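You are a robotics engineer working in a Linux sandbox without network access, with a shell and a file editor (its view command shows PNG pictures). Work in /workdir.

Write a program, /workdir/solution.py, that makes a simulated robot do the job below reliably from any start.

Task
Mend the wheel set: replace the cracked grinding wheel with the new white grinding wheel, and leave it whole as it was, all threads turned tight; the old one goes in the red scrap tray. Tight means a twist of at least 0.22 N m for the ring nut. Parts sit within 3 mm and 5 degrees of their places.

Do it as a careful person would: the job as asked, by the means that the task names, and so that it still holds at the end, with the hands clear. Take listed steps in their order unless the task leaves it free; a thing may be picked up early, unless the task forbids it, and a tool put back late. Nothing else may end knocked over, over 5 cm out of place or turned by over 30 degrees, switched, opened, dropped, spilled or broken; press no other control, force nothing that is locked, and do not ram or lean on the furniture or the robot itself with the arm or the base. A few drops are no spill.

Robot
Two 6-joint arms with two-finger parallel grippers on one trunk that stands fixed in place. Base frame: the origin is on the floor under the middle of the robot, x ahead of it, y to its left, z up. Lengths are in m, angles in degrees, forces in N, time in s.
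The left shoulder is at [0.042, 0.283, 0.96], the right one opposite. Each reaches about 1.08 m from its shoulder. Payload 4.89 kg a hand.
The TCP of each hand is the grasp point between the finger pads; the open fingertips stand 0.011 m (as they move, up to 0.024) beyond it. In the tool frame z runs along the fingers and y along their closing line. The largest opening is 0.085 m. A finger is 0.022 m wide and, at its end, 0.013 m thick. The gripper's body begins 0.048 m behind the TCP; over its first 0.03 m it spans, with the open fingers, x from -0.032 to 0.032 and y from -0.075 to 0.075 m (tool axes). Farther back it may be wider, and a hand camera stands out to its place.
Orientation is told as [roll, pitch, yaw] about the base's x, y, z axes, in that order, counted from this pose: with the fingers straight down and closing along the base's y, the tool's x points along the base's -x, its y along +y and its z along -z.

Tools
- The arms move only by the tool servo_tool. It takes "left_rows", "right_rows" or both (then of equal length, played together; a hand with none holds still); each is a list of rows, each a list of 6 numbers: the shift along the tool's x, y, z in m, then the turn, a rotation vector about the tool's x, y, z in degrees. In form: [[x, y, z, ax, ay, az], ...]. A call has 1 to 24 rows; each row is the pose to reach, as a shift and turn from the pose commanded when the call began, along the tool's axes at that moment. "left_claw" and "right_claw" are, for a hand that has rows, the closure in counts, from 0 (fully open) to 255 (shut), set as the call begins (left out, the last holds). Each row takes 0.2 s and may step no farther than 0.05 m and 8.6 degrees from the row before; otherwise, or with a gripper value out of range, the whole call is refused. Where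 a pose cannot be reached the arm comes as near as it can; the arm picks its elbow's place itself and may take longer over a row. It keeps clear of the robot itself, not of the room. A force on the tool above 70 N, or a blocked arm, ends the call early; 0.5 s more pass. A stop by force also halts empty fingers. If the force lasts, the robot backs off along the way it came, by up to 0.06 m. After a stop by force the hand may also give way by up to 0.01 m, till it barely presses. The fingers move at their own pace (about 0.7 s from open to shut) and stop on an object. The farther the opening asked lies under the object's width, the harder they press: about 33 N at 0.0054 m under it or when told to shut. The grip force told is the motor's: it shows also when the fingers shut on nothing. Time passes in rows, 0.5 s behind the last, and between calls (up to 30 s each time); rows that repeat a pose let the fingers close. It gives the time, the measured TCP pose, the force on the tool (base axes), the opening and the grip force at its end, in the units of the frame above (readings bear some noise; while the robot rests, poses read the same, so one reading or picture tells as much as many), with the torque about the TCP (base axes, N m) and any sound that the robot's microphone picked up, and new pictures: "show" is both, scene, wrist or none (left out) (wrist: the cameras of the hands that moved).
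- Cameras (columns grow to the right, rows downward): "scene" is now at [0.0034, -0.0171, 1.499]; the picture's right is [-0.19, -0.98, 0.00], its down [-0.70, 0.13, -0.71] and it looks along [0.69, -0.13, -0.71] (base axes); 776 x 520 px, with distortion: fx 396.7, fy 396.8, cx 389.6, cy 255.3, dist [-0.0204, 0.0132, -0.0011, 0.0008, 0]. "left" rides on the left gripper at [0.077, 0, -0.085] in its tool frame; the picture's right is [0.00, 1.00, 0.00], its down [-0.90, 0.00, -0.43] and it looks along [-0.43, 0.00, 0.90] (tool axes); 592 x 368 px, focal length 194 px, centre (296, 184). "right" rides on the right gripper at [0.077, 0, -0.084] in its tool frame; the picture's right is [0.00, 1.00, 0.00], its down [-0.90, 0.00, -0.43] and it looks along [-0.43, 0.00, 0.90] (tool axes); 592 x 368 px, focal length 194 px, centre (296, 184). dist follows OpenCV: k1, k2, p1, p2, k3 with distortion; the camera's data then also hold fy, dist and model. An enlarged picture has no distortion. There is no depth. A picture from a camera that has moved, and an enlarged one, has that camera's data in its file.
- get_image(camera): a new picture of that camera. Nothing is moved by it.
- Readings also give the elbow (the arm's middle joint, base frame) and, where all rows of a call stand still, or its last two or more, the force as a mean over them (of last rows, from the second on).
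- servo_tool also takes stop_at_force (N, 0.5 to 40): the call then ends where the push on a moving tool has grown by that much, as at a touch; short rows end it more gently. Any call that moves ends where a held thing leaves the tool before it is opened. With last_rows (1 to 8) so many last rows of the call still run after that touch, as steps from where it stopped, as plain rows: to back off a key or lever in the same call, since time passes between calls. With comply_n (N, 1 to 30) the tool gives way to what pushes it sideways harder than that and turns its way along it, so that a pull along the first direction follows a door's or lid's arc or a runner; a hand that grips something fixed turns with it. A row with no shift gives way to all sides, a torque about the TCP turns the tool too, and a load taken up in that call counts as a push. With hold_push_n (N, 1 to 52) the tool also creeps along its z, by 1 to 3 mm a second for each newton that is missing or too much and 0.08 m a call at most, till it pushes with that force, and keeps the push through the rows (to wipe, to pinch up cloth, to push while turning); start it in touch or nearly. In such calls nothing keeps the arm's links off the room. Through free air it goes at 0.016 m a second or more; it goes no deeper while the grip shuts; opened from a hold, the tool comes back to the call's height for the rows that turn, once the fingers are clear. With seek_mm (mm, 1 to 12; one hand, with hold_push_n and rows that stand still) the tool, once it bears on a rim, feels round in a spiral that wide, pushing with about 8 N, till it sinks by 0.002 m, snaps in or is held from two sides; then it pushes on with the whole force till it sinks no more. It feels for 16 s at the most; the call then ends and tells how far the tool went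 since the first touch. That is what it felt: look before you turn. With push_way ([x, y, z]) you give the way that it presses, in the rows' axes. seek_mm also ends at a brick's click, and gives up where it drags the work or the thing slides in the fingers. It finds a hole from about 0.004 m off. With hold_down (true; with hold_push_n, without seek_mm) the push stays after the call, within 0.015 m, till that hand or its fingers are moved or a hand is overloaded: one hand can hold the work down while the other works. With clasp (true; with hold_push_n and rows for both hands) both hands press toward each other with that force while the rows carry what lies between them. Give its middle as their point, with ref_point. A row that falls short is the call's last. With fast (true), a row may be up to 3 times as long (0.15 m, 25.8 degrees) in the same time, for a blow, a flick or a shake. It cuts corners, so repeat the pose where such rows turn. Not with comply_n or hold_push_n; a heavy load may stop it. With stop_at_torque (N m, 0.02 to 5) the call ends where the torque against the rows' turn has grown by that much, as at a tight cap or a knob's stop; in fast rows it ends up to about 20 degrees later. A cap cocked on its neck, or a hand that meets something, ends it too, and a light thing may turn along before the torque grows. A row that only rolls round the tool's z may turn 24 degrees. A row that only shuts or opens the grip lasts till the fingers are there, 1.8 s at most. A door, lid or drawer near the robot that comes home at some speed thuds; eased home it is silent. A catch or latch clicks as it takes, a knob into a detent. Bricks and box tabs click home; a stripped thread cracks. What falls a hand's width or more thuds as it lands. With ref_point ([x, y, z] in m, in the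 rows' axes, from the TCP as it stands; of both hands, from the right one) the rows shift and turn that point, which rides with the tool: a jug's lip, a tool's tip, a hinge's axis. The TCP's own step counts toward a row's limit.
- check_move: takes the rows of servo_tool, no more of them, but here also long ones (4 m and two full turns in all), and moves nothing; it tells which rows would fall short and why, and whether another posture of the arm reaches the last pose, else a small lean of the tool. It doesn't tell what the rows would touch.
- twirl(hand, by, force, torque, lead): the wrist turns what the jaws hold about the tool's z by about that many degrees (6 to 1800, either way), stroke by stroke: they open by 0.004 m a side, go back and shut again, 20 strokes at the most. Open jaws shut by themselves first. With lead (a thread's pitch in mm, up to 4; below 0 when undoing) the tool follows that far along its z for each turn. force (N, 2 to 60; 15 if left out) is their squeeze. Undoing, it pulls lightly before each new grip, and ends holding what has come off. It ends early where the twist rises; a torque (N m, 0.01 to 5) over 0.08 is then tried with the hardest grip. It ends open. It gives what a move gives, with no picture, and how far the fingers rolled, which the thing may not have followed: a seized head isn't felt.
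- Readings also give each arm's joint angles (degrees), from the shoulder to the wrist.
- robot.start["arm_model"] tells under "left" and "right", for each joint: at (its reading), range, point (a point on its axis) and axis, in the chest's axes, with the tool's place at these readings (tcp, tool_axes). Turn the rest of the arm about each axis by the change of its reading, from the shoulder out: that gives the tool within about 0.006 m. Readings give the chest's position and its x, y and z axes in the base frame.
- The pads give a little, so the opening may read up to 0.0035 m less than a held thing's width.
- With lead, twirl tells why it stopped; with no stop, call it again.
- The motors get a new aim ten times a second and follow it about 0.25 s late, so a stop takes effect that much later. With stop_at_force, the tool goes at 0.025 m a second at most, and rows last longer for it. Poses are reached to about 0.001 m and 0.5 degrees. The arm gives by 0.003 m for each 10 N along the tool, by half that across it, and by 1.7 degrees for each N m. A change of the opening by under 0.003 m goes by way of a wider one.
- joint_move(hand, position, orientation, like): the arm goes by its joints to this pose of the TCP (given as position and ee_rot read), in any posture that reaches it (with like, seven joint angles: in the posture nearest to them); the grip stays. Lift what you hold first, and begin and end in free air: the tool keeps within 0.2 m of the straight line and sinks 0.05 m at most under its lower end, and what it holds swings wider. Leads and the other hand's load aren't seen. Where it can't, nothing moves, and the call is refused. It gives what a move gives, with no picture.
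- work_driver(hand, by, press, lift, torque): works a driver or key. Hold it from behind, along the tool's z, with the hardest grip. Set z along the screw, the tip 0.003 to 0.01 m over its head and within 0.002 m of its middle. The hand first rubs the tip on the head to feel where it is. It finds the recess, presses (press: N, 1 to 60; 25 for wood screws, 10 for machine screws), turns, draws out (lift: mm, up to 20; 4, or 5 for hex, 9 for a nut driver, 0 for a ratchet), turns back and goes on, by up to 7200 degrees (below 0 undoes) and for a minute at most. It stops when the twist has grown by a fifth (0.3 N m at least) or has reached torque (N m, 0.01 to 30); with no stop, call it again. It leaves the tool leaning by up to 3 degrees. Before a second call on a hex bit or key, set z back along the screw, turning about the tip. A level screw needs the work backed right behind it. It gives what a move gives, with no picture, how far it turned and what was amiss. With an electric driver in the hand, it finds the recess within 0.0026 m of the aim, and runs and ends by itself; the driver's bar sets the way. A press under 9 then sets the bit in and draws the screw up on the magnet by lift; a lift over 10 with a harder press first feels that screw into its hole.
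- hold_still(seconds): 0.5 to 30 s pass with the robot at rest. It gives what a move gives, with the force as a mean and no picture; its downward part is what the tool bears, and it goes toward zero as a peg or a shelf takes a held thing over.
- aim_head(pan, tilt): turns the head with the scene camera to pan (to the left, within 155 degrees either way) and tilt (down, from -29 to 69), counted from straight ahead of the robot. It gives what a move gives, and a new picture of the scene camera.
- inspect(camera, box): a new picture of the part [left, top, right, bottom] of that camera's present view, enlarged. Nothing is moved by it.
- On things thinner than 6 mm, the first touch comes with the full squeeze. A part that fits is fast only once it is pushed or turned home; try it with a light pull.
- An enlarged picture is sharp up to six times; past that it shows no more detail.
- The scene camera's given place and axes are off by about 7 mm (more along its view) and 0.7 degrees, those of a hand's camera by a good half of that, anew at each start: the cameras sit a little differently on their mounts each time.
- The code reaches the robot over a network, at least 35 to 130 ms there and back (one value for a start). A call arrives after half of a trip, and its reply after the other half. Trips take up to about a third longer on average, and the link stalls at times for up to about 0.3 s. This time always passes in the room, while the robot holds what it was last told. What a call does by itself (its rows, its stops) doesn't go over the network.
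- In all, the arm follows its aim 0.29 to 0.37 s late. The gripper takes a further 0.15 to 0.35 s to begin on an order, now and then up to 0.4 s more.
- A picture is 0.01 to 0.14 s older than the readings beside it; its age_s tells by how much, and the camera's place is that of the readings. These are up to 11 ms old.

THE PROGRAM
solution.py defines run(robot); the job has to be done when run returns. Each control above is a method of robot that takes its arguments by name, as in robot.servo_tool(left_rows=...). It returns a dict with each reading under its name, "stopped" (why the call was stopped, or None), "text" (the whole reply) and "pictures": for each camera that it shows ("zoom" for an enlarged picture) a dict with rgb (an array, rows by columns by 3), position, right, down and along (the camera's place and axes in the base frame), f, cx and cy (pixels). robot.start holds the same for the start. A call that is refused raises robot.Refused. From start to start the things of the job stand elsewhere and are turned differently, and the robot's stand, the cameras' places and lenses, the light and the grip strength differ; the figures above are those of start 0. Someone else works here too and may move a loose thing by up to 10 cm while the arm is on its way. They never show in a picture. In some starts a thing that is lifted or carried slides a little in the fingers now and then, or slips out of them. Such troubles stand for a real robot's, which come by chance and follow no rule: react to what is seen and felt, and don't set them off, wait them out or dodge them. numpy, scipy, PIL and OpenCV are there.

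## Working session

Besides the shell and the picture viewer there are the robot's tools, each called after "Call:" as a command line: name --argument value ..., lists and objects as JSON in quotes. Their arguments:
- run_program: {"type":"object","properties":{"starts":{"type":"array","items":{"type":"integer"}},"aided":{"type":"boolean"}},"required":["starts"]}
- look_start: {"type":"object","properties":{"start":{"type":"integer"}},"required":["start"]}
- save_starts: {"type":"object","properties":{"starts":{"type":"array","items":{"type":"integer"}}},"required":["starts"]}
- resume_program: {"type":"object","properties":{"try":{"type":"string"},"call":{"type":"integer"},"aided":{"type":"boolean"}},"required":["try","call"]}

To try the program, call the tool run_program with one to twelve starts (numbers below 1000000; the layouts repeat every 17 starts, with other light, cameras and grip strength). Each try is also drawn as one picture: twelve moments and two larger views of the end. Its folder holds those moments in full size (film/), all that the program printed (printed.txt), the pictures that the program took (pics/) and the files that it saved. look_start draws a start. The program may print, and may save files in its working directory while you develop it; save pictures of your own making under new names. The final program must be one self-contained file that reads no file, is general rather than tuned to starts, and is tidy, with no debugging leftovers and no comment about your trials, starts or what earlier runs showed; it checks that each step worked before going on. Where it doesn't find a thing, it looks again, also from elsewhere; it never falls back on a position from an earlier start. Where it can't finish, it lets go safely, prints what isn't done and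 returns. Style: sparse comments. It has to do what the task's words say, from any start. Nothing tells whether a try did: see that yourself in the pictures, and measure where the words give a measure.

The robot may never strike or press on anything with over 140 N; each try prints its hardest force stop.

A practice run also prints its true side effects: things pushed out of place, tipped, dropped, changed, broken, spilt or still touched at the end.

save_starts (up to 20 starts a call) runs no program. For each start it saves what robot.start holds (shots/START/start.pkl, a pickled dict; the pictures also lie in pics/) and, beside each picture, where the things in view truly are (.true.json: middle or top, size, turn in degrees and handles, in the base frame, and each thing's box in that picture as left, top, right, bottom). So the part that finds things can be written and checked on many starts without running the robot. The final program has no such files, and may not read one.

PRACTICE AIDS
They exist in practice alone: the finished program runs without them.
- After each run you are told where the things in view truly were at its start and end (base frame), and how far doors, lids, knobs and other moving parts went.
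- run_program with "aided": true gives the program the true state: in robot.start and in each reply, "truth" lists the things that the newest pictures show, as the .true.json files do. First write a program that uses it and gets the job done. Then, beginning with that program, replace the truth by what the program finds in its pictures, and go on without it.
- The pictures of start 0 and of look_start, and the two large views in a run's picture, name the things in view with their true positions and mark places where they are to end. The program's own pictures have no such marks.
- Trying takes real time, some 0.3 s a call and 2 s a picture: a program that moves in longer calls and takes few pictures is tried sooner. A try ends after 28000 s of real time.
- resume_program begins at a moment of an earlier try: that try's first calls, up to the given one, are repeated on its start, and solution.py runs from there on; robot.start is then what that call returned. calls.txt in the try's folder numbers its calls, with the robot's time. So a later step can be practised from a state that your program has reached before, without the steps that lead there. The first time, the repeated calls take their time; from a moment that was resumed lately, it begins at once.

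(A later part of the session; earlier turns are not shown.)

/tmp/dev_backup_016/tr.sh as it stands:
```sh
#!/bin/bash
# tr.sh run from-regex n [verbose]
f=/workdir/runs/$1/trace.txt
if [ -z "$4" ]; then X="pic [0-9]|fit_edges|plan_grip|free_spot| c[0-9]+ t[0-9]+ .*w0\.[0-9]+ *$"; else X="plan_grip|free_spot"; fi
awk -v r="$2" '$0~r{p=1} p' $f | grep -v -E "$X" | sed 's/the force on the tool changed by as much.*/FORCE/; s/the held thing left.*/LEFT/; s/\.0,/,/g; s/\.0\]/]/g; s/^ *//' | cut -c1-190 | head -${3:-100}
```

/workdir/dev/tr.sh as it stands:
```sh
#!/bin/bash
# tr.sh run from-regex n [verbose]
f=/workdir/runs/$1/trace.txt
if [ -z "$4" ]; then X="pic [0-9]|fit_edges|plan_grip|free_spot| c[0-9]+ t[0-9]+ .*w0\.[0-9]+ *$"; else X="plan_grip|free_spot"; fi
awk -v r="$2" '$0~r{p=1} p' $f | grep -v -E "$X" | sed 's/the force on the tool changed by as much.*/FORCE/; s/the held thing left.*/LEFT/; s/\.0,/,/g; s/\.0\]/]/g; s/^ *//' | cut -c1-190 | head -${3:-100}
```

```bash
cd /workdir && awk '/screw_on/{p=1} p' runs/017_start7/trace.txt | cut -c1-170 | head -70
```

```text
  screw_on ring nut
       c315 t634 r [0.8653, -0.0699, 0.842] y120 F[1.0, -0.0, 0.0] Tz-0.01 w0.0667 
       c316 t635 r [0.8663, -0.0708, 0.8419] y120 F[0.0, 0.0, -0.0] Tz0.00 w0.0667 
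       c317 t636 r [0.8665, -0.0698, 0.8408] y120 F[0.0, -0.0, -0.0] Tz0.00 w0.0667 
       c318 t639 r [0.8672, -0.0694, 0.8413] y120 F[1.0, 2.0, 0.0] Tz-0.05 w0.0501 
       c319 t640 r [0.8671, -0.0694, 0.8414] y120 F[3.0, 0.0, 1.0] Tz-0.02 w0.0501 
       c320 t645 r [0.8671, -0.0706, 0.8401] y-120 F[0.0, -2.0, 3.0] Tz0.05 w0.0501 
    nut_is_free 
      => nut_is_free False 
       c323 t649 r [0.8656, -0.0694, 0.8387] y-120 F[1.0, -1.0, 1.0] Tz0.02 w0.0644 
       c324 t652 r [0.8661, -0.0694, 0.8383] y120 F[0.0, -1.0, 1.0] Tz0.00 w0.0644 
       c325 t653 r [0.8664, -0.0694, 0.8382] y120 F[0.0, 0.0, 0.0] Tz0.00 w0.0644 
       c326 t654 r [0.8664, -0.0694, 0.8393] y120 F[-0.0, 0.0, 0.0] Tz0.01 w0.0644 
       c327 t657 r [0.8669, -0.069, 0.8398] y120 F[1.0, 2.0, -0.0] Tz-0.01 w0.0498 
       TRUTH ring nut [0.868, -0.07, 0.823] 29.0 0
       c328 t662 r [0.8673, -0.0708, 0.8384] y-120 F[1.0, -3.0, -0.0] Tz0.06 w0.0498 
       c329 t663 r [0.8664, -0.0695, 0.8399] y-120 F[0.0, -1.0, -1.0] Tz0.03 w0.0640 
       c330 t666 r [0.8667, -0.0706, 0.8391] y120 F[0.0, 0.0, -0.0] Tz-0.01 w0.0647 
       c331 t668 r [0.8666, -0.0703, 0.8387] y120 F[-0.0, -0.0, 0.0] Tz0.04 w0.0647 
       c332 t670 r [0.8673, -0.0698, 0.8395] y120 F[3.0, 2.0, -0.0] Tz-0.01 w0.0498 
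       c333 t675 r [0.8674, -0.0703, 0.838] y-120 F[2.0, -2.0, -0.0] Tz0.06 w0.0498 
       c334 t677 r [0.8667, -0.0695, 0.838] y-120 F[1.0, -1.0, -0.0] Tz-0.03 w0.0645 
       c335 t680 r [0.8671, -0.07, 0.838] y120 F[-1.0, 0.0, 0.0] Tz-0.02 w0.0645 
       c336 t681 r [0.8671, -0.07, 0.8379] y120 F[0.0, 0.0, 0.0] Tz0.00 w0.0645 
       c337 t682 r [0.8664, -0.0703, 0.8371] y120 F[0.0, 0.0, -0.0] Tz0.03 w0.0645 
       c338 t685 r [0.8672, -0.0696, 0.8377] y120 F[3.0, 1.0, -0.0] Tz0.01 w0.0500 
       c339 t690 r [0.8675, -0.0706, 0.8364] y-120 F[5.0, -2.0, 0.0] Tz0.06 w0.0500 
       c340 t692 r [0.8675, -0.0706, 0.8365] y-120 F[0.0, 0.0, 0.0] Tz-0.02 w0.0645 
       c341 t695 r [0.8659, -0.0698, 0.8352] y120 F[-0.0, -0.0, 1.0] Tz0.01 w0.0645 
       c342 t696 r [0.866, -0.0698, 0.8352] y120 F[0.0, 0.0, 0.0] Tz0.02 w0.0645 
       c343 t698 r [0.8671, -0.0695, 0.8364] y120 F[4.0, 1.0, 0.0] Tz0.02 w0.0498 
       TRUTH ring nut [0.868, -0.07, 0.819] 29.0 0
       c344 t703 r [0.8673, -0.0711, 0.8347] y-120 F[4.0, -2.0, -0.0] Tz0.05 w0.0498 
       c345 t705 r [0.8673, -0.0711, 0.8348] y-120 F[0.0, -0.0, -0.0] Tz0.02 w0.0646 
       c346 t708 r [0.8664, -0.0695, 0.8346] y120 F[-0.0, 0.0, 1.0] Tz-0.02 w0.0646 
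       c347 t710 r [0.8664, -0.0695, 0.8344] y120 F[-0.0, -0.0, 0.0] Tz-0.03 w0.0646 
       c348 t712 r [0.8672, -0.0693, 0.835] y120 F[3.0, 2.0, 0.0] Tz0.01 w0.0499 
       c349 t714 r [0.8684, -0.069, 0.8346] y69 F[-0.0, -1.0, -0.0] Tz-0.34 w0.0499 in row 6 (right hand): the torque grew by the amount asked; the com
       c350 t715 r [0.8683, -0.069, 0.8345] y72 F[0.0, -0.0, -0.0] Tz-0.03 w0.0643 
    tighten 
         c351 t716 r [0.8683, -0.0691, 0.8354] y62 F[-1.0, 0.0, 0.0] Tz0.00 w0.0643 
         c352 t717 r [0.8662, -0.0709, 0.8345] y62 F[0.0, 0.0, 0.0] Tz-0.02 w0.0643 
         c353 t718 r [0.8668, -0.0699, 0.834] y60 F[0.0, -0.0, 0.0] Tz-0.02 w0.0643 
         c354 t721 r [0.8677, -0.0702, 0.8344] y60 F[2.0, -1.0, 0.0] Tz-0.01 w0.0494 
         c355 t722 r [0.8677, -0.0702, 0.8344] y60 F[3.0, -2.0, -0.0] Tz0.03 w0.0494 
         c356 t723 r [0.8677, -0.0702, 0.8344] y60 F[3.0, -2.0, -0.0] Tz-0.04 w0.0494 
         c357 t724 r [0.8677, -0.0702, 0.8344] y60 F[3.0, -2.0, 0.0] Tz-0.01 w0.0494 
         c358 t725 r [0.8677, -0.0702, 0.8345] y60 F[3.0, -2.0, -0.0] Tz-0.05 w0.0494 
         c359 t726 r [0.8673, -0.0701, 0.8345] y57 F[2.0, -2.0, 2.0] Tz0.11 w0.0494 
         c360 t728 r [0.8675, -0.07, 0.8344] y54 F[4.0, -1.0, 0.0] Tz0.07 w0.0491 
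         c361 t729 r [0.8676, -0.0699, 0.8345] y51 F[4.0, -2.0, 2.0] Tz0.16 w0.0487 
         c362 t730 r [0.8677, -0.07, 0.8345] y49 F[4.0, -3.0, 2.0] Tz0.36 w0.0487 
         c363 t731 r [0.8677, -0.07, 0.8345] y49 F[4.0, -3.0, 2.0] Tz0.32 w0.0487 
         c364 t732 r [0.8677, -0.07, 0.8345] y49 F[4.0, -3.0, 2.0] Tz0.32 w0.0487 
         c365 t734 r [0.8677, -0.07, 0.8345] y49 F[4.0, -3.0, 2.0] Tz0.35 w0.0487 
         c366 t735 r [0.8677, -0.07, 0.8345] y49 F[4.0, -3.0, 2.0] Tz0.32 w0.0487 
         c367 t736 r [0.8677, -0.0699, 0.8345] y46 F[3.0, -3.0, 2.0] Tz0.40 w0.0487 
         c368 t737 r [0.8677, -0.0699, 0.8345] y46 F[3.0, -2.0, 2.0] Tz0.41 w0.0487 
         c369 t738 r [0.8677, -0.0699, 0.8345] y46 F[3.0, -2.0, 2.0] Tz0.37 w0.0487 
         c370 t739 r [0.8677, -0.0699, 0.8345] y46 F[3.0, -2.0, 2.0] Tz0.36 w0.0487 
         c371 t740 r [0.8677, -0.0699, 0.8345] y46 F[3.0, -3.0, 2.0] Tz0.38 w0.0487 
         c372 t742 r [0.8678, -0.07, 0.8345] y46 F[0.0, 0.0, 0.0] Tz-0.02 w0.0663 
         c373 t743 r [0.8668, -0.0696, 0.8638] y45 F[0.0, 0.0, 1.0] Tz0.03 w0.0663 
         c374 t744 r [0.867, -0.0697, 0.8713] y45 F[0.0, 0.0, 1.0] Tz0.00 w0.0663 
      feel 0.8258
           c378 t752 r [0.8665, -0.0696, 0.8491] y0 F[-1.0, 1.0, 1.0] Tz0.04 w0.0381 in row 8 (right hand): the force on the tool changed by as much as 
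        => feel 0.8258 
      => tighten True 
    => screw_on True 
scrap_wheel 
```

Call:
run_program --starts '[0,5,8,13,16,15,20,24,26,27,28,29]' --aided true

```text
start 0: the program ran to its end; ended at 775 s after 383 calls; force stops 0; side effects: none; picture: runs/019_start0/film.png
truly, at the start (base frame, m): wheel hub middle [0.818, -0.07, 0.791], turned -90.0 degrees; white grinding wheel middle [0.818, -0.31, 0.767], turned -90.0 degrees; wheel flange middle [0.818, -0.07, 0.793], turned -90.0 degrees; spacer ring middle [0.818, -0.07, 0.805], turned -90.0 degrees; ring nut middle [0.818, -0.07, 0.819], turned -90.0 degrees; cracked grinding wheel middle [0.818, -0.07, 0.779], turned -90.0 degrees; wheel scrap top [0.818, 0.19, 0.724], turned -90.0 degrees; red scrap tray middle [0.818, 0.19, 0.735], turned -90.0 degrees
truly, at the end (base frame, m): wheel hub middle [0.818, -0.07, 0.791], turned -93.0 degrees; white grinding wheel middle [0.818, -0.07, 0.779], turned -93.0 degrees; wheel flange middle [0.818, -0.07, 0.793], turned -89.0 degrees; spacer ring middle [0.818, -0.07, 0.805], turned -89.0 degrees; ring nut middle [0.818, -0.07, 0.819], turned -32.0 degrees; cracked grinding wheel middle [0.814, 0.183, 0.731], turned -88.0 degrees; wheel scrap top [0.818, 0.19, 0.724], turned -90.0 degrees
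The white wheel is on, the ring nut is tight and the cracked wheel is in the tray.
calls 383 pics 65 time 774.6

start 5: the program ran to its end; ended at 776 s after 378 calls; force stops 0; side effects: none; picture: runs/019_start5/film.png
truly, at the start (base frame, m): wheel hub middle [0.768, -0.12, 0.791], turned -90.0 degrees; white grinding wheel middle [0.768, -0.36, 0.767], turned -90.0 degrees; wheel flange middle [0.768, -0.12, 0.793], turned -90.0 degrees; spacer ring middle [0.768, -0.12, 0.805], turned -90.0 degrees; ring nut middle [0.768, -0.12, 0.819], turned -90.0 degrees; cracked grinding wheel middle [0.768, -0.12, 0.779], turned -90.0 degrees; wheel scrap top [0.768, 0.14, 0.724], turned -90.0 degrees; red scrap tray middle [0.768, 0.14, 0.735], turned -90.0 degrees
truly, at the end (base frame, m): wheel hub middle [0.768, -0.12, 0.791], turned -93.0 degrees; white grinding wheel middle [0.768, -0.12, 0.779], turned -93.0 degrees; wheel flange middle [0.768, -0.12, 0.793], turned -90.0 degrees; spacer ring middle [0.768, -0.12, 0.805], turned -90.0 degrees; ring nut middle [0.768, -0.12, 0.819], turned -32.0 degrees; cracked grinding wheel middle [0.767, 0.14, 0.731], turned -89.0 degrees; wheel scrap top [0.768, 0.14, 0.724], turned -90.0 degrees
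The white wheel is on, the ring nut is tight and the cracked wheel is in the tray.
calls 378 pics 64 time 775.6

start 8: the program ran to its end; ended at 860 s after 410 calls; force stops 0; side effects: none; picture: runs/019_start8/film.png
truly, at the start (base frame, m): wheel hub middle [0.868, -0.07, 0.791], turned -90.0 degrees; white grinding wheel middle [0.868, -0.31, 0.767], turned -90.0 degrees; wheel flange middle [0.868, -0.07, 0.793], turned -90.0 degrees; spacer ring middle [0.868, -0.07, 0.805], turned -90.0 degrees; ring nut middle [0.868, -0.07, 0.819], turned -90.0 degrees; cracked grinding wheel middle [0.868, -0.07, 0.779], turned -90.0 degrees; wheel scrap top [0.868, 0.19, 0.724], turned -90.0 degrees
truly, at the end (base frame, m): wheel hub middle [0.868, -0.07, 0.791], turned -93.0 degrees; white grinding wheel middle [0.868, -0.07, 0.779], turned -93.0 degrees; wheel flange middle [0.868, -0.07, 0.793], turned -101.0 degrees; spacer ring middle [0.868, -0.07, 0.805], turned -89.0 degrees; ring nut middle [0.868, -0.07, 0.819], turned -37.0 degrees; cracked grinding wheel middle [0.861, 0.194, 0.731], turned -87.0 degrees; wheel scrap top [0.868, 0.19, 0.724], turned -90.0 degrees
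The white wheel is on, the ring nut is tight and the cracked wheel is in the tray.
calls 410 pics 73 time 859.8

start 13: the program ran to its end; ended at 812 s after 391 calls; force stops 0; side effects: none; picture: runs/019_start13/film.png
truly, at the start (base frame, m): wheel hub middle [0.868, 0.03, 0.791], turned -90.0 degrees; white grinding wheel middle [0.868, -0.21, 0.767], turned -90.0 degrees; wheel flange middle [0.868, 0.03, 0.793], turned -90.0 degrees; spacer ring middle [0.868, 0.03, 0.805], turned -90.0 degrees; ring nut middle [0.868, 0.03, 0.819], turned -90.0 degrees; cracked grinding wheel middle [0.868, 0.03, 0.779], turned -90.0 degrees; wheel scrap top [0.868, 0.29, 0.724], turned -90.0 degrees; red scrap tray middle [0.868, 0.29, 0.735], turned -90.0 degrees
truly, at the end (base frame, m): wheel hub middle [0.868, 0.03, 0.791], turned -93.0 degrees; white grinding wheel middle [0.868, 0.03, 0.779], turned -93.0 degrees; wheel flange middle [0.868, 0.03, 0.793], turned -67.0 degrees; spacer ring middle [0.868, 0.03, 0.805], turned -91.0 degrees; ring nut middle [0.868, 0.03, 0.819], turned -41.0 degrees; cracked grinding wheel middle [0.859, 0.287, 0.731], turned -90.0 degrees; wheel scrap top [0.868, 0.29, 0.724], turned -90.0 degrees
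The white wheel is on, the ring nut is tight and the cracked wheel is in the tray.
calls 391 pics 70 time 811.9

start 16: the program ran to its end; ended at 815 s after 403 calls; force stops 0; side effects: none; picture: runs/019_start16/film.png
truly, at the start (base frame, m): wheel hub middle [0.868, -0.07, 0.791], turned -90.0 degrees; white grinding wheel middle [0.868, -0.31, 0.767], turned -90.0 degrees; wheel flange middle [0.868, -0.07, 0.793], turned -90.0 degrees; spacer ring middle [0.868, -0.07, 0.805], turned -90.0 degrees; ring nut middle [0.868, -0.07, 0.819], turned -90.0 degrees; cracked grinding wheel middle [0.868, -0.07, 0.779], turned -90.0 degrees; wheel scrap top [0.868, 0.19, 0.724], turned -90.0 degrees
truly, at the end (base frame, m): wheel hub middle [0.868, -0.07, 0.791], turned -93.0 degrees; white grinding wheel middle [0.868, -0.07, 0.779], turned -94.0 degrees; wheel flange middle [0.868, -0.07, 0.793], turned -87.0 degrees; spacer ring middle [0.868, -0.07, 0.805], turned -89.0 degrees; ring nut middle [0.868, -0.07, 0.819], turned -41.0 degrees; cracked grinding wheel middle [0.866, 0.189, 0.731], turned -88.0 degrees; wheel scrap top [0.868, 0.19, 0.724], turned -90.0 degrees
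The white wheel is on, the ring nut is tight and the cracked wheel is in the tray.
calls 403 pics 65 time 815.3

start 15: the program ran to its end; ended at 803 s after 363 calls; force stops 0; side effects: none; picture: runs/019_start15/film.png
truly, at the start (base frame, m): wheel hub middle [0.768, -0.02, 0.791], turned -90.0 degrees; white grinding wheel middle [0.768, -0.26, 0.767], turned -90.0 degrees; wheel flange middle [0.768, -0.02, 0.793], turned -90.0 degrees; spacer ring middle [0.768, -0.02, 0.805], turned -90.0 degrees; ring nut middle [0.768, -0.02, 0.819], turned -90.0 degrees; cracked grinding wheel middle [0.768, -0.02, 0.779], turned -90.0 degrees; wheel scrap top [0.768, 0.24, 0.724], turned -90.0 degrees; leaflet middle [1.002, -0.062, 0.853], turned -88.0 degrees; red scrap tray middle [0.768, 0.24, 0.735], turned -90.0 degrees
truly, at the end (base frame, m): wheel hub middle [0.768, -0.02, 0.791], turned -93.0 degrees; white grinding wheel middle [0.768, -0.02, 0.779], turned -93.0 degrees; wheel flange middle [0.768, -0.02, 0.793], turned -91.0 degrees; spacer ring middle [0.768, -0.02, 0.805], turned -91.0 degrees; ring nut middle [0.768, -0.02, 0.819], turned -20.0 degrees; cracked grinding wheel middle [0.767, 0.239, 0.731], turned -88.0 degrees; wheel scrap top [0.768, 0.24, 0.724], turned -90.0 degrees; red scrap tray middle [0.768, 0.24, 0.735], turned -90.0 degrees
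The white wheel is on, the ring nut is tight and the cracked wheel is in the tray.
calls 363 pics 65 time 803.2

start 20: the program ran to its end; ended at 888 s after 430 calls; force stops 0; side effects: none; picture: runs/019_start20/film.png
truly, at the start (base frame, m): wheel hub middle [0.868, -0.07, 0.791], turned -90.0 degrees; white grinding wheel middle [0.868, -0.31, 0.767], turned -90.0 degrees; wheel flange middle [0.868, -0.07, 0.793], turned -90.0 degrees; spacer ring middle [0.868, -0.07, 0.805], turned -90.0 degrees; ring nut middle [0.868, -0.07, 0.819], turned -90.0 degrees; cracked grinding wheel middle [0.868, -0.07, 0.779], turned -90.0 degrees; wheel scrap top [0.868, 0.19, 0.724], turned -90.0 degrees; red scrap tray middle [0.868, 0.19, 0.735], turned -90.0 degrees
truly, at the end (base frame, m): wheel hub middle [0.868, -0.07, 0.791], turned -93.0 degrees; white grinding wheel middle [0.868, -0.07, 0.779], turned -93.0 degrees; wheel flange middle [0.868, -0.07, 0.793], turned -88.0 degrees; spacer ring middle [0.868, -0.07, 0.805], turned 6.0 degrees; ring nut middle [0.868, -0.07, 0.819], turned -29.0 degrees; cracked grinding wheel middle [0.866, 0.188, 0.731], turned -88.0 degrees; wheel scrap top [0.868, 0.19, 0.724], turned -90.0 degrees
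The white wheel is on, the ring nut is tight and the cracked wheel is in the tray.
calls 430 pics 73 time 888.4

start 24: the program ran to its end; ended at 839 s after 403 calls; force stops 0; side effects: none; picture: runs/019_start24/film.png
truly, at the start (base frame, m): wheel hub middle [0.868, -0.07, 0.791], turned -90.0 degrees; white grinding wheel middle [0.868, -0.31, 0.767], turned -90.0 degrees; wheel flange middle [0.868, -0.07, 0.793], turned -90.0 degrees; spacer ring middle [0.868, -0.07, 0.805], turned -90.0 degrees; ring nut middle [0.868, -0.07, 0.819], turned -90.0 degrees; cracked grinding wheel middle [0.868, -0.07, 0.779], turned -90.0 degrees; wheel scrap top [0.868, 0.19, 0.724], turned -90.0 degrees; red scrap tray middle [0.868, 0.19, 0.735], turned -90.0 degrees
truly, at the end (base frame, m): wheel hub middle [0.868, -0.07, 0.791], turned -93.0 degrees; white grinding wheel middle [0.868, -0.07, 0.779], turned -93.0 degrees; wheel flange middle [0.868, -0.07, 0.793], turned -89.0 degrees; spacer ring middle [0.868, -0.07, 0.805], turned -89.0 degrees; ring nut middle [0.868, -0.07, 0.819], turned -40.0 degrees; cracked grinding wheel middle [0.863, 0.191, 0.731], turned -86.0 degrees; wheel scrap top [0.868, 0.19, 0.724], turned -90.0 degrees
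The white wheel is on, the ring nut is tight and the cracked wheel is in the tray.
calls 403 pics 69 time 838.5

start 26: the program ran to its end; ended at 793 s after 379 calls; force stops 0; side effects: none; picture: runs/019_start26/film.png
truly, at the start (base frame, m): wheel hub middle [0.718, -0.02, 0.791], turned -90.0 degrees; white grinding wheel middle [0.718, -0.26, 0.767], turned -90.0 degrees; wheel flange middle [0.718, -0.02, 0.793], turned -90.0 degrees; spacer ring middle [0.718, -0.02, 0.805], turned -90.0 degrees; ring nut middle [0.718, -0.02, 0.819], turned -90.0 degrees; cracked grinding wheel middle [0.718, -0.02, 0.779], turned -90.0 degrees; wheel scrap top [0.718, 0.24, 0.724], turned -90.0 degrees; red scrap tray middle [0.718, 0.24, 0.735], turned -90.0 degrees
truly, at the end (base frame, m): wheel hub middle [0.718, -0.02, 0.791], turned -93.0 degrees; white grinding wheel middle [0.718, -0.02, 0.779], turned -93.0 degrees; wheel flange middle [0.718, -0.02, 0.793], turned -90.0 degrees; spacer ring middle [0.718, -0.02, 0.805], turned -90.0 degrees; ring nut middle [0.718, -0.02, 0.819], turned -36.0 degrees; cracked grinding wheel middle [0.716, 0.239, 0.731], turned -88.0 degrees; wheel scrap top [0.718, 0.24, 0.724], turned -90.0 degrees; red scrap tray middle [0.718, 0.24, 0.735], turned -90.0 degrees
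The white wheel is on, the ring nut is tight and the cracked wheel is in the tray.
calls 379 pics 64 time 793.1

start 27: the program ran to its end; ended at 857 s after 422 calls; force stops 0; side effects: none; picture: runs/019_start27/film.png
truly, at the start (base frame, m): wheel hub middle [0.818, -0.02, 0.791], turned -90.0 degrees; white grinding wheel middle [0.818, -0.26, 0.767], turned -90.0 degrees; wheel flange middle [0.818, -0.02, 0.793], turned -90.0 degrees; spacer ring middle [0.818, -0.02, 0.805], turned -90.0 degrees; ring nut middle [0.818, -0.02, 0.819], turned -90.0 degrees; cracked grinding wheel middle [0.818, -0.02, 0.779], turned -90.0 degrees; wheel scrap top [0.818, 0.24, 0.724], turned -90.0 degrees; red scrap tray middle [0.818, 0.24, 0.735], turned -90.0 degrees
truly, at the end (base frame, m): wheel hub middle [0.818, -0.02, 0.791], turned -93.0 degrees; white grinding wheel middle [0.818, -0.02, 0.779], turned -93.0 degrees; wheel flange middle [0.818, -0.02, 0.793], turned -91.0 degrees; spacer ring middle [0.818, -0.02, 0.805], turned -91.0 degrees; ring nut middle [0.818, -0.02, 0.819], turned -30.0 degrees; cracked grinding wheel middle [0.816, 0.239, 0.731], turned -88.0 degrees; wheel scrap top [0.818, 0.24, 0.724], turned -90.0 degrees
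The white wheel is on, the ring nut is tight and the cracked wheel is in the tray.
calls 422 pics 70 time 857.5

start 28: the program ran to its end; ended at 825 s after 384 calls; force stops 0; side effects: none; picture: runs/019_start28/film.png
truly, at the start (base frame, m): wheel hub middle [0.718, -0.07, 0.791], turned -90.0 degrees; white grinding wheel middle [0.718, -0.31, 0.767], turned -90.0 degrees; wheel flange middle [0.718, -0.07, 0.793], turned -90.0 degrees; spacer ring middle [0.718, -0.07, 0.805], turned -90.0 degrees; ring nut middle [0.718, -0.07, 0.819], turned -90.0 degrees; cracked grinding wheel middle [0.718, -0.07, 0.779], turned -90.0 degrees; wheel scrap top [0.718, 0.19, 0.724], turned -90.0 degrees; red scrap tray middle [0.718, 0.19, 0.735], turned -90.0 degrees
truly, at the end (base frame, m): wheel hub middle [0.718, -0.07, 0.791], turned -93.0 degrees; white grinding wheel middle [0.718, -0.07, 0.779], turned -96.0 degrees; wheel flange middle [0.718, -0.07, 0.793], turned -86.0 degrees; spacer ring middle [0.718, -0.07, 0.805], turned -92.0 degrees; ring nut middle [0.718, -0.07, 0.819], turned -35.0 degrees; cracked grinding wheel middle [0.714, 0.188, 0.731], turned -89.0 degrees; wheel scrap top [0.718, 0.19, 0.724], turned -90.0 degrees; red scrap tray middle [0.718, 0.19, 0.735], turned -90.0 degrees
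The white wheel is on, the ring nut is tight and the cracked wheel is in the tray.
calls 384 pics 70 time 824.7

start 29: the program ran to its end; ended at 823 s after 418 calls; force stops 0; side effects: none; picture: runs/019_start29/film.png
truly, at the start (base frame, m): wheel hub middle [0.768, 0.03, 0.791], turned -90.0 degrees; white grinding wheel middle [0.768, -0.21, 0.767], turned -90.0 degrees; wheel flange middle [0.768, 0.03, 0.793], turned -90.0 degrees; spacer ring middle [0.768, 0.03, 0.805], turned -90.0 degrees; ring nut middle [0.768, 0.03, 0.819], turned -90.0 degrees; cracked grinding wheel middle [0.768, 0.03, 0.779], turned -90.0 degrees; wheel scrap top [0.768, 0.29, 0.724], turned -90.0 degrees; red scrap tray middle [0.768, 0.29, 0.735], turned -90.0 degrees
truly, at the end (base frame, m): wheel hub middle [0.768, 0.03, 0.791], turned -93.0 degrees; white grinding wheel middle [0.768, 0.03, 0.779], turned -94.0 degrees; wheel flange middle [0.768, 0.03, 0.793], turned -89.0 degrees; spacer ring middle [0.768, 0.03, 0.805], turned -89.0 degrees; ring nut middle [0.768, 0.03, 0.819], turned -29.0 degrees; cracked grinding wheel middle [0.761, 0.291, 0.731], turned -88.0 degrees; wheel scrap top [0.768, 0.29, 0.724], turned -90.0 degrees; red scrap tray middle [0.768, 0.29, 0.735], turned -90.0 degrees
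The white wheel is on, the ring nut is tight and the cracked wheel is in the tray.
calls 418 pics 65 time 822.6
```

View /workdir/runs/019_start20/film.png

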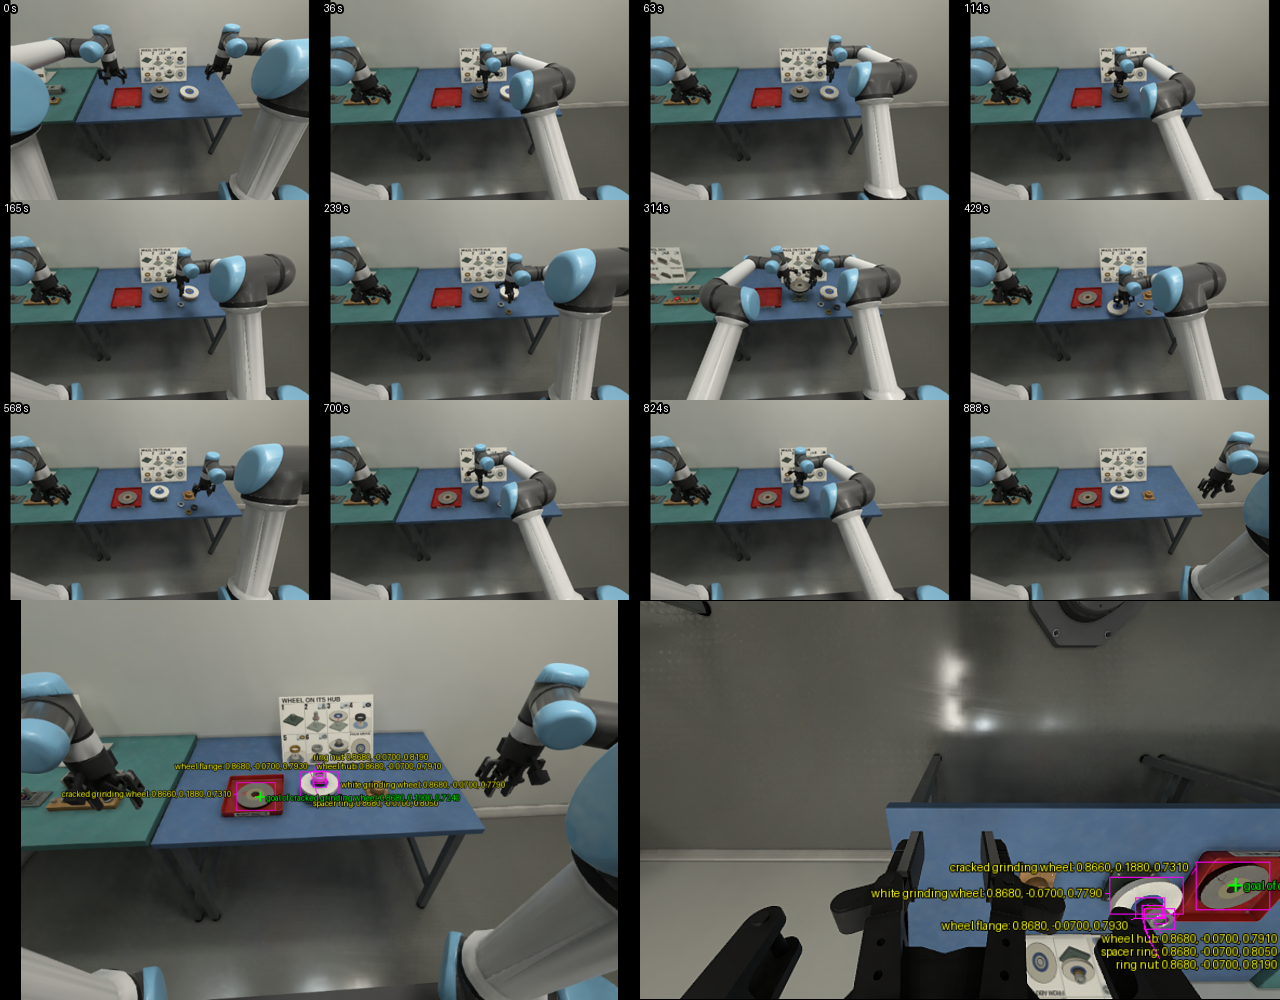

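```bash
cd /workdir; for r in runs/019_*; do echo "== $r"; grep -E "=> (carry|pick|clasp|align|is_home|still_there|thread_on|screw_on|tighten|unscrew|lower_wheel|balance) False|REACH|thud|press_down|sound" $r/trace.txt | sed 's/^ *//' | cut -c1-60 | grep -v "^c[0-9]" | tr '\n' ';'; echo; grep -E "=> find " $r/trace.txt | grep -v "t0.0 err .* tilt 0 " | sed 's/^ *//' | cut -c1-100; done
```

```text
== runs/019_start0

=> find [0.8184, -0.3092, 0.7675] t0.3 err [0.4, 0.8, 0.5] tilt 0 [0.8184, -0.3092, 0.7675] t0.3
=> find [0.8184, -0.0691, 0.7789] t0.2 err [0.4, 0.9, -0.1] tilt 0 [0.8184, -0.0691, 0.7789] t0.2
=> find [0.8142, 0.183, 0.7318] t0.1 err [0.2, -0.0, 0.8] tilt 0 [0.8142, 0.183, 0.7318] t0.1
=> find [0.8181, -0.3094, 0.7674] t0.3 err [0.1, 0.6, 0.4] tilt 0 [0.8181, -0.3094, 0.7674] t0.3
=> find [0.8142, 0.1831, 0.7315] t0.1 err [0.2, 0.1, 0.5] tilt 0 [0.8142, 0.1831, 0.7315] t0.1
== runs/019_start13
=> carry False ;
=> find [0.8674, -0.2106, 0.7678] t0.1 err [-0.6, -0.6, 0.8] tilt 0 [0.8674, -0.2106, 0.7678] t0.1
=> find [0.8677, 0.0303, 0.7793] t0.2 err [-0.3, 0.3, 0.3] tilt 0 [0.8677, 0.0303, 0.7793] t0.2
=> find [0.859, 0.2872, 0.7318] t0.1 err [-0.0, 0.2, 0.8] tilt 0 [0.859, 0.2872, 0.7318] t0.1
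=> find [0.8676, -0.2106, 0.7676] t0.2 err [-0.4, -0.6, 0.6] tilt 0 [0.8676, -0.2106, 0.7676] t0.2
=> find [0.8589, 0.2873, 0.7316] t0.1 err [-0.1, 0.3, 0.6] tilt 0 [0.8589, 0.2873, 0.7316] t0.1
== runs/019_start15

=> find [0.7679, -0.0209, 0.7793] t0.3 err [-0.1, -0.9, 0.3] tilt 0 [0.7679, -0.0209, 0.7793] t0.3
=> find [0.7672, 0.2388, 0.7316] t0.1 err [0.2, -0.2, 0.6] tilt 0 [0.7672, 0.2388, 0.7316] t0.1
=> find [0.7674, -0.2608, 0.7679] t0.1 err [-0.6, -0.8, 0.9] tilt 0 [0.7674, -0.2608, 0.7679] t0.1
=> find [0.7672, 0.2387, 0.7314] t0.3 err [0.2, -0.3, 0.4] tilt 0 [0.7672, 0.2387, 0.7314] t0.3
== runs/019_start16

=> find [0.8685, -0.3094, 0.7677] t0.4 err [0.5, 0.6, 0.7] tilt 0 [0.8685, -0.3094, 0.7677] t0.4
=> find [0.8681, -0.069, 0.7793] t0.4 err [0.1, 1.0, 0.3] tilt 0 [0.8681, -0.069, 0.7793] t0.4
=> find [0.8662, 0.1885, 0.7315] t0.1 err [0.2, -0.5, 0.5] tilt 0 [0.8662, 0.1885, 0.7315] t0.1
=> find [0.8684, -0.3094, 0.7679] t0.3 err [0.4, 0.6, 0.9] tilt 0 [0.8684, -0.3094, 0.7679] t0.3
== runs/019_start20
=> carry False ;=> carry False ;=> thread_on False ;
=> find [0.7645, -0.1895, 0.7326] t22.4 err [0.5, -1.5, -1.4] tilt 23 [0.7645, -0.1895, 0.7326] t22.
=> find [0.8683, -0.0712, 0.7794] t0.5 err [0.3, -1.2, 0.4] tilt 0 [0.8683, -0.0712, 0.7794] t0.5
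=> find [0.8681, -0.311, 0.7676] t0.1 err [0.1, -1.0, 0.6] tilt 0 [0.8681, -0.311, 0.7676] t0.1
=> find [0.8658, 0.1882, 0.7314] t0.1 err [-0.2, 0.2, 0.4] tilt 0 [0.8658, 0.1882, 0.7314] t0.1
== runs/019_start24
=> clasp False ;=> lower_wheel False ;
=> find [0.8671, -0.3092, 0.7676] t0.4 err [-0.9, 0.8, 0.6] tilt 0 [0.8671, -0.3092, 0.7676] t0.4
=> find [0.8673, -0.0692, 0.7794] t0.4 err [-0.7, 0.8, 0.4] tilt 0 [0.8673, -0.0692, 0.7794] t0.4
=> find [0.8631, 0.1913, 0.7323] t0.2 err [0.1, 0.3, 1.3] tilt 0 [0.8631, 0.1913, 0.7323] t0.2
=> find [0.8671, -0.3092, 0.7678] t0.3 err [-0.9, 0.8, 0.8] tilt 0 [0.8671, -0.3092, 0.7678] t0.3
=> find [0.8632, 0.1913, 0.7321] t0.1 err [0.2, 0.3, 1.1] tilt 0 [0.8632, 0.1913, 0.7321] t0.1
== runs/019_start26

=> find [0.7176, -0.2609, 0.7675] t0.1 err [-0.4, -0.9, 0.5] tilt 0 [0.7176, -0.2609, 0.7675] t0.1
=> find [0.7175, -0.0212, 0.7793] t0.1 err [-0.5, -1.2, 0.3] tilt 0 [0.7175, -0.0212, 0.7793] t0.1
=> find [0.7161, 0.2384, 0.7317] t0.1 err [0.1, -0.6, 0.7] tilt 0 [0.7161, 0.2384, 0.7317] t0.1
=> find [0.7174, -0.261, 0.7679] t0.2 err [-0.6, -1.0, 0.9] tilt 0 [0.7174, -0.261, 0.7679] t0.2
=> find [0.7159, 0.2383, 0.7316] t0.2 err [-0.1, -0.7, 0.6] tilt 0 [0.7159, 0.2383, 0.7316] t0.2
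== runs/019_start27
=> still_there False ;=> clasp False ;=> lower_wheel False ;
=> find [0.817, -0.2601, 0.7679] t0.1 err [-1.0, -0.1, 0.9] tilt 0 [0.817, -0.2601, 0.7679] t0.1
=> find [0.817, -0.0203, 0.7792] t0.1 err [-1.0, -0.3, 0.2] tilt 0 [0.817, -0.0203, 0.7792] t0.1
=> find [0.8163, 0.2387, 0.7316] t0.3 err [0.3, -0.3, 0.6] tilt 0 [0.8163, 0.2387, 0.7316] t0.3
=> find [0.8169, -0.26, 0.7677] t0.2 err [-1.1, 0.0, 0.7] tilt 0 [0.8169, -0.26, 0.7677] t0.2
=> find [0.8164, 0.2387, 0.7315] t0.3 err [0.4, -0.3, 0.5] tilt 0 [0.8164, 0.2387, 0.7315] t0.3
== runs/019_start28
=> still_there False ;=> pick False ;
=> find [0.7182, -0.3107, 0.7675] t0.3 err [0.2, -0.7, 0.5] tilt 0 [0.7182, -0.3107, 0.7675] t0.3
=> find [0.7182, -0.0709, 0.7793] t0.4 err [0.2, -0.9, 0.3] tilt 0 [0.7182, -0.0709, 0.7793] t0.4
=> find [0.7139, 0.1886, 0.7319] t0.1 err [-0.1, 0.6, 0.9] tilt 0 [0.7139, 0.1886, 0.7319] t0.1
=> find [0.7182, -0.3108, 0.7672] t0.3 err [0.2, -0.8, 0.2] tilt 0 [0.7182, -0.3108, 0.7672] t0.3
=> find [0.7138, 0.1885, 0.7318] t0.3 err [-0.2, 0.5, 0.8] tilt 0 [0.7138, 0.1885, 0.7318] t0.3
== runs/019_start29

=> find [0.769, -0.2099, 0.7677] t0.4 err [1.0, 0.1, 0.7] tilt 0 [0.769, -0.2099, 0.7677] t0.4
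=> find [0.7677, 0.0299, 0.7791] t0.1 err [-0.3, -0.1, 0.1] tilt 0 [0.7677, 0.0299, 0.7791] t0.1
=> find [0.7613, 0.2906, 0.7316] t0.1 err [0.3, -0.4, 0.6] tilt 0 [0.7613, 0.2906, 0.7316] t0.1
=> find [0.769, -0.2099, 0.7679] t0.4 err [1.0, 0.1, 0.9] tilt 0 [0.769, -0.2099, 0.7679] t0.4
=> find [0.7614, 0.2907, 0.7316] t0.1 err [0.4, -0.3, 0.6] tilt 0 [0.7614, 0.2907, 0.7316] t0.1
== runs/019_start5

=> find [0.7694, -0.3602, 0.7677] t0.1 err [1.4, -0.2, 0.7] tilt 0 [0.7694, -0.3602, 0.7677] t0.1
=> find [0.769, -0.1206, 0.7789] t0.5 err [1.0, -0.6, -0.1] tilt 0 [0.769, -0.1206, 0.7789] t0.5
=> find [0.7669, 0.1408, 0.7313] t0.2 err [-0.1, 0.8, 0.3] tilt 0 [0.7669, 0.1408, 0.7313] t0.2
=> find [0.769, -0.3605, 0.7675] t0.4 err [1.0, -0.5, 0.5] tilt 0 [0.769, -0.3605, 0.7675] t0.4
=> find [0.767, 0.1409, 0.7314] t0.2 err [-0.0, 0.9, 0.4] tilt 0 [0.767, 0.1409, 0.7314] t0.2
== runs/019_start8
=> carry False ;=> carry False ;=> thread_on False ;
=> find [0.8678, -0.3091, 0.7675] t0.2 err [-0.2, 0.9, 0.5] tilt 0 [0.8678, -0.3091, 0.7675] t0.2
=> find [0.8678, -0.0693, 0.7789] t0.4 err [-0.2, 0.7, -0.1] tilt 0 [0.8678, -0.0693, 0.7789] t0.4
=> find [0.8618, 0.1939, 0.7314] t0.1 err [0.8, -0.1, 0.4] tilt 0 [0.8618, 0.1939, 0.7314] t0.1
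=> find [0.8676, -0.3091, 0.7675] t0.2 err [-0.4, 0.9, 0.5] tilt 0 [0.8676, -0.3091, 0.7675] t0.2
=> find [0.8617, 0.1938, 0.7314] t0.1 err [0.7, -0.2, 0.4] tilt 0 [0.8617, 0.1938, 0.7314] t0.1
```

```bash
cd /workdir && dev/tr.sh 019_start24 "lower_wheel" 75 v; echo ======; dev/tr.sh 019_start27 "mount_wheel" 70
```

```text
lower_wheel 
clasp white wheel
c187 t403 l [0.7165, 0.0504, 0.8698] y90 F[1, -0, 0] Tz-0.02 w0.0603 r [0.7174, -0.1364, 0.8711] y-90 F[0, 0, 0] Tz0.02 w0.0602 
c188 t408 l [0.7165, 0.0514, 0.7716] y90 F[0, -0, 0] Tz0.02 w0.0603 r [0.7179, -0.136, 0.7735] y-90 F[0, -0, 1] Tz0.01 w0.0602 
c189 t410 l [0.7171, 0.0505, 0.7734] y90 F[0, 0, -0] Tz0.02 w0.0603 
still_there white wheel right
pic 40 right
nudge white wheel ([0.7176, -0.0426, 0.7275] t0, 0.7763) err [-0.4, 1.4, 0.5] tilt 0
=> still_there True 
c191 t412 l [0.7179, 0.0503, 0.7437] y90 F[0, -0, -0] Tz-0.01 w0.0603 r [0.7178, -0.1372, 0.7434] y-90 F[0, 0, 0] Tz0.00 w0.0602 
c192 t414 r [0.7168, -0.1358, 0.7438] y-90 F[-0, -0, -0] Tz-0.01 w0.0602 
c193 t415 l [0.7179, 0.0503, 0.7438] y90 F[-0, 0, 0] Tz0.01 w0.0603 
c194 t418 l [0.7188, 0.039, 0.7438] y90 F[-2, 23, 4] Tz0.05 w0.0613 r [0.718, -0.126, 0.7436] y-90 F[-1, -24, 1] Tz0.03 w0.0607 
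balance 
c195 t419 l [0.7193, 0.0391, 0.7438] y90 F[-2, 27, 5] Tz0.01 w0.0613 r [0.7182, -0.1258, 0.7437] y-90 F[-1, -29, 1] Tz0.07 w0.0607 
=> balance True 
c196 t421 l [0.7189, 0.0399, 0.7456] y90 F[0, 28, -2] Tz-0.04 w0.0604 r [0.7183, -0.1271, 0.7461] y-91 F[-0, -28, -2] Tz0.02 w0.0604 in row 4 (left hand): LEFT
c197 t422 l [0.7197, 0.0517, 0.7458] y90 F[-0, -1, -0] Tz-0.01 w0.0604 r [0.719, -0.1382, 0.7465] y-91 F[0, -0, 0] Tz-0.03 w0.0604 
c198 t424 l [0.7181, 0.0532, 0.8708] y90 F[1, -0, 1] Tz-0.01 w0.0604 r [0.7186, -0.1393, 0.8713] y-91 F[-1, 0, 0] Tz-0.01 w0.0604 
=> clasp False 
=> lower_wheel False 
find white wheel
pic 41 right
pic 42 right
search white wheel ([0.7189, -0.0435, 0.7274] t0.7, 0.8368) err [-1.1, 0.5, 0.4] tilt 0
fit_edges white wheel [0.7188, -0.0435, 0.7275] t0.2 err [-1.2, 0.5, 0.5] tilt 0
fit_edges white wheel [0.7188, -0.0435, 0.7275] t0.0 err [-1.2, 0.5, 0.5] tilt 0
=> find [0.7188, -0.0435, 0.7275] t0.0 err [-1.2, 0.5, 0.5] tilt 0 [0.7188, -0.0435, 0.7275] t0.0
lower_wheel 
clasp white wheel
c204 t439 l [0.7176, 0.0504, 0.8725] y90 F[1, -1, -0] Tz-0.01 w0.0604 r [0.7195, -0.1373, 0.8721] y-90 F[-0, -0, 0] Tz-0.04 w0.0606 
c205 t440 l [0.7189, 0.0504, 0.8716] y90 F[0, -0, 0] Tz-0.01 w0.0604 
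c206 t446 l [0.7202, 0.0484, 0.7726] y90 F[-0, 0, -0] Tz0.01 w0.0604 r [0.7188, -0.1358, 0.7745] y-90 F[0, 0, -0] Tz-0.05 w0.0606 
c207 t447 l [0.719, 0.0492, 0.7726] y90 F[-0, 0, 0] Tz-0.03 w0.0604 r [0.7189, -0.1357, 0.7735] y-90 F[0, 0, -0] Tz-0.01 w0.0606 
still_there white wheel right
pic 43 right
nudge white wheel ([0.7179, -0.0431, 0.7275] t0, 0.7757) err [-2.1, 0.9, 0.5] tilt 0
=> still_there True 
c209 t449 l [0.719, 0.0491, 0.7434] y90 F[-0, 0, -0] Tz-0.02 w0.0604 r [0.7193, -0.1366, 0.7421] y-90 F[0, 0, -0] Tz0.00 w0.0606 
c210 t451 r [0.7193, -0.1366, 0.7421] y-90 F[-0, 0, 0] Tz0.03 w0.0606 
c211 t452 r [0.7181, -0.1367, 0.7433] y-90 F[0, 0, 0] Tz-0.01 w0.0606 
c212 t455 l [0.7197, 0.0389, 0.7434] y90 F[-1, 23, 2] Tz0.05 w0.0608 r [0.7195, -0.1263, 0.7443] y-90 F[-2, -26, 1] Tz0.04 w0.0610 
balance 
=> balance True 
TRUTH white grinding wheel [0.72, -0.043, 0.729] -90.0 0
c213 t456 l [0.7197, 0.0395, 0.7451] y90 F[1, 23, -2] Tz-0.02 w0.0604 r [0.7196, -0.1258, 0.7462] y-90 F[-1, -24, -2] Tz0.00 w0.0610 
balance 
c214 t458 l [0.7195, 0.0394, 0.7447] y90 F[0, 28, -3] Tz-0.03 w0.0604 r [0.7192, -0.1256, 0.7467] y-90 F[-1, -28, -2] Tz0.04 w0.0610 
=> balance True 
=> clasp True 
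carry white wheel (left, right) [0.8673, -0.069, 0.7795] t0.0
TRUTH white grinding wheel [0.72, -0.043, 0.747] -90.0 1
c215 t459 l [0.7199, 0.0397, 0.7625] y90 F[0, 30, -2] Tz-0.01 w0.0604 r [0.7195, -0.125, 0.7651] y-90 F[0, -31, -2] Tz-0.02 w0.0610 
TRUTH white grinding wheel [0.869, -0.069, 0.835] -90.0 1
c216 t463 l [0.869, 0.0138, 0.8507] y90 F[0, 24, -3] Tz-0.01 w0.0607 r [0.8687, -0.1515, 0.8532] y-90 F[0, -24, -2] Tz0.00 w0.0610 
=> carry True 
align white wheel
balance 
=> balance True 
pic 44 right
search white wheel ([0.8698, -0.0674, 0.8352] t2.6, 0.7308) err [0.8, 1.6, 0.2] tilt 1
fit_edges white wheel [0.8689, -0.0682, 0.8358] t1.1 err [-0.1, 0.8, 0.8] tilt 1
TRUTH white grinding wheel [0.868, -0.07, 0.838] -90.0 1
c218 t465 l [0.8675, 0.0126, 0.8525] y90 F[-0, 23, -3] Tz0.00 w0.0607 r [0.867, -0.1523, 0.8563] y-90 F[-0, -23, -2] Tz0.00 w0.0610 
balance 
c219 t466 l [0.8678, 0.0125, 0.852] y90 F[-1, 26, -3] Tz-0.14 w0.0607 r [0.8667, -0.1526, 0.8561] y-91 F[1, -26, -2] Tz-0.09 w0.0610 
=> balance True 
pic 45 right
search white wheel ([0.8666, -0.0683, 0.8371] t2.1, 0.7312) err [-1.4, 1.7, -0.9] tilt 1
fit_edges white wheel [0.8673, -0.0692, 0.8379] t1.6 err [-0.7, 0.8, -0.1] tilt 1
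c221 t468 l [0.8675, 0.0125, 0.8548] y90 F[-1, 27, -3] Tz-0.17 w0.0607 r [0.867, -0.1526, 0.8538] y-91 F[1, -27, -3] Tz-0.02 w0.0610 
balance 
=> balance True 
pic 46 right
search white wheel ([0.8668, -0.0687, 0.8378] t3.3, 0.7427) err [-1.2, 1.3, -0.2] tilt 0
======
mount_wheel 
find white wheel
search white wheel ([0.8169, -0.26, 0.7676] t0.6, 0.8622) err [-1.1, 0, 0.6] tilt 0
=> find [0.8169, -0.26, 0.7677] t0.2 err [-1.1, 0, 0.7] tilt 0 [0.8169, -0.26, 0.7677] t0.2
pick white wheel right
still_there white wheel right
nudge white wheel ([0.8166, -0.2603, 0.7677] t0.2, 0.7460) err [-1.4, -0.3, 0.7] tilt 0
=> still_there True 
TRUTH white grinding wheel [0.816, -0.26, 0.768] -88.0 0
=> pick True 
put_down white wheel (right) [0.662, -0.0198, 0.7272] t0.0 None
carry white wheel (right) [0.662, -0.0198, 0.7272] t0.0 None
TRUTH white grinding wheel [0.816, -0.26, 0.784] -88.0 0
TRUTH white grinding wheel [0.662, -0.019, 0.765] -88.0 0
=> carry True 
TRUTH white grinding wheel [0.662, -0.019, 0.728] -88.0 0
c183 t383 r [0.662, -0.0623, 0.7486] y-0 F[0, 0, -5] Tz0.03 w0.0627 in row 22 (right hand): FORCE
=> put_down True 
find white wheel
search white wheel ([0.6613, -0.0194, 0.727] t0.4, 0.8401) err [-0.7, -0.4, 0] tilt 0
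=> find [0.6614, -0.0192, 0.7272] t0.0 err [-0.6, -0.2, 0.2] tilt 0 [0.6614, -0.0192, 0.7272] t0.0
lower_wheel 
clasp white wheel
TRUTH white grinding wheel [0.673, -0.047, 0.727] -89.0 0
still_there white wheel right
nudge white wheel ([0.662, -0.0221, 0.7272] t0, 0.2104) err [-11, 24.9, 0.2] tilt 0
=> still_there False 
=> clasp False 
=> lower_wheel False 
find white wheel
search white wheel ([0.6724, -0.0474, 0.7273] t0, 0.8570) err [-0.6, -0.4, 0.3] tilt 0
=> find [0.6725, -0.0474, 0.7272] t0.0 err [-0.5, -0.4, 0.2] tilt 0 [0.6725, -0.0474, 0.7272] t0.0
pick white wheel right
still_there white wheel right
nudge white wheel ([0.6731, -0.0478, 0.7272] t0, 0.6476) err [0.1, -0.8, 0.2] tilt 0
=> still_there True 
=> pick True 
put_down white wheel (right) [0.662, -0.0198, 0.7272] t0.0 None
carry white wheel (right) [0.662, -0.0198, 0.7272] t0.0 None
TRUTH white grinding wheel [0.673, -0.049, 0.767] -89.0 0
TRUTH white grinding wheel [0.664, -0.021, 0.767] -89.0 0
=> carry True 
TRUTH white grinding wheel [0.663, -0.02, 0.728] -89.0 0
c214 t447 r [0.6628, -0.0639, 0.7387] y-0 F[-0, 0, -5] Tz-0.02 w0.0629 in row 22 (right hand): FORCE
=> put_down True 
find white wheel
search white wheel ([0.6624, -0.0205, 0.7275] t0.1, 0.8424) err [-0.6, -0.5, 0.5] tilt 0
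=> find [0.6623, -0.0204, 0.7272] t0.0 err [-0.7, -0.4, 0.2] tilt 0 [0.6623, -0.0204, 0.7272] t0.0
lower_wheel 
clasp white wheel
still_there white wheel right
nudge white wheel ([0.662, -0.02, 0.7272] t0, 0.8122) err [-1, -0, 0.2] tilt 0
=> still_there True 
balance 
=> balance True 
TRUTH white grinding wheel [0.663, -0.021, 0.729] -89.0 0
balance 
=> balance True 
=> clasp True 
carry white wheel (left, right) [0.817, -0.0198, 0.7792] t0.0
TRUTH white grinding wheel [0.664, -0.021, 0.747] -89.0 0
TRUTH white grinding wheel [0.818, -0.02, 0.835] -89.0 0
=> carry True 
align white wheel
balance 
=> balance True 
search white wheel ([0.8185, -0.0197, 0.8348] t2, 0.7477) err [0.5, 0.3, -0.2] tilt 0
=> align True err [-0.5, 0, 0.1] tilt 0 [0.8175, -0.02, 0.8351] t0.3
TRUTH white grinding wheel [0.818, -0.02, 0.78] -89.0 0
=> lower_wheel True 
```

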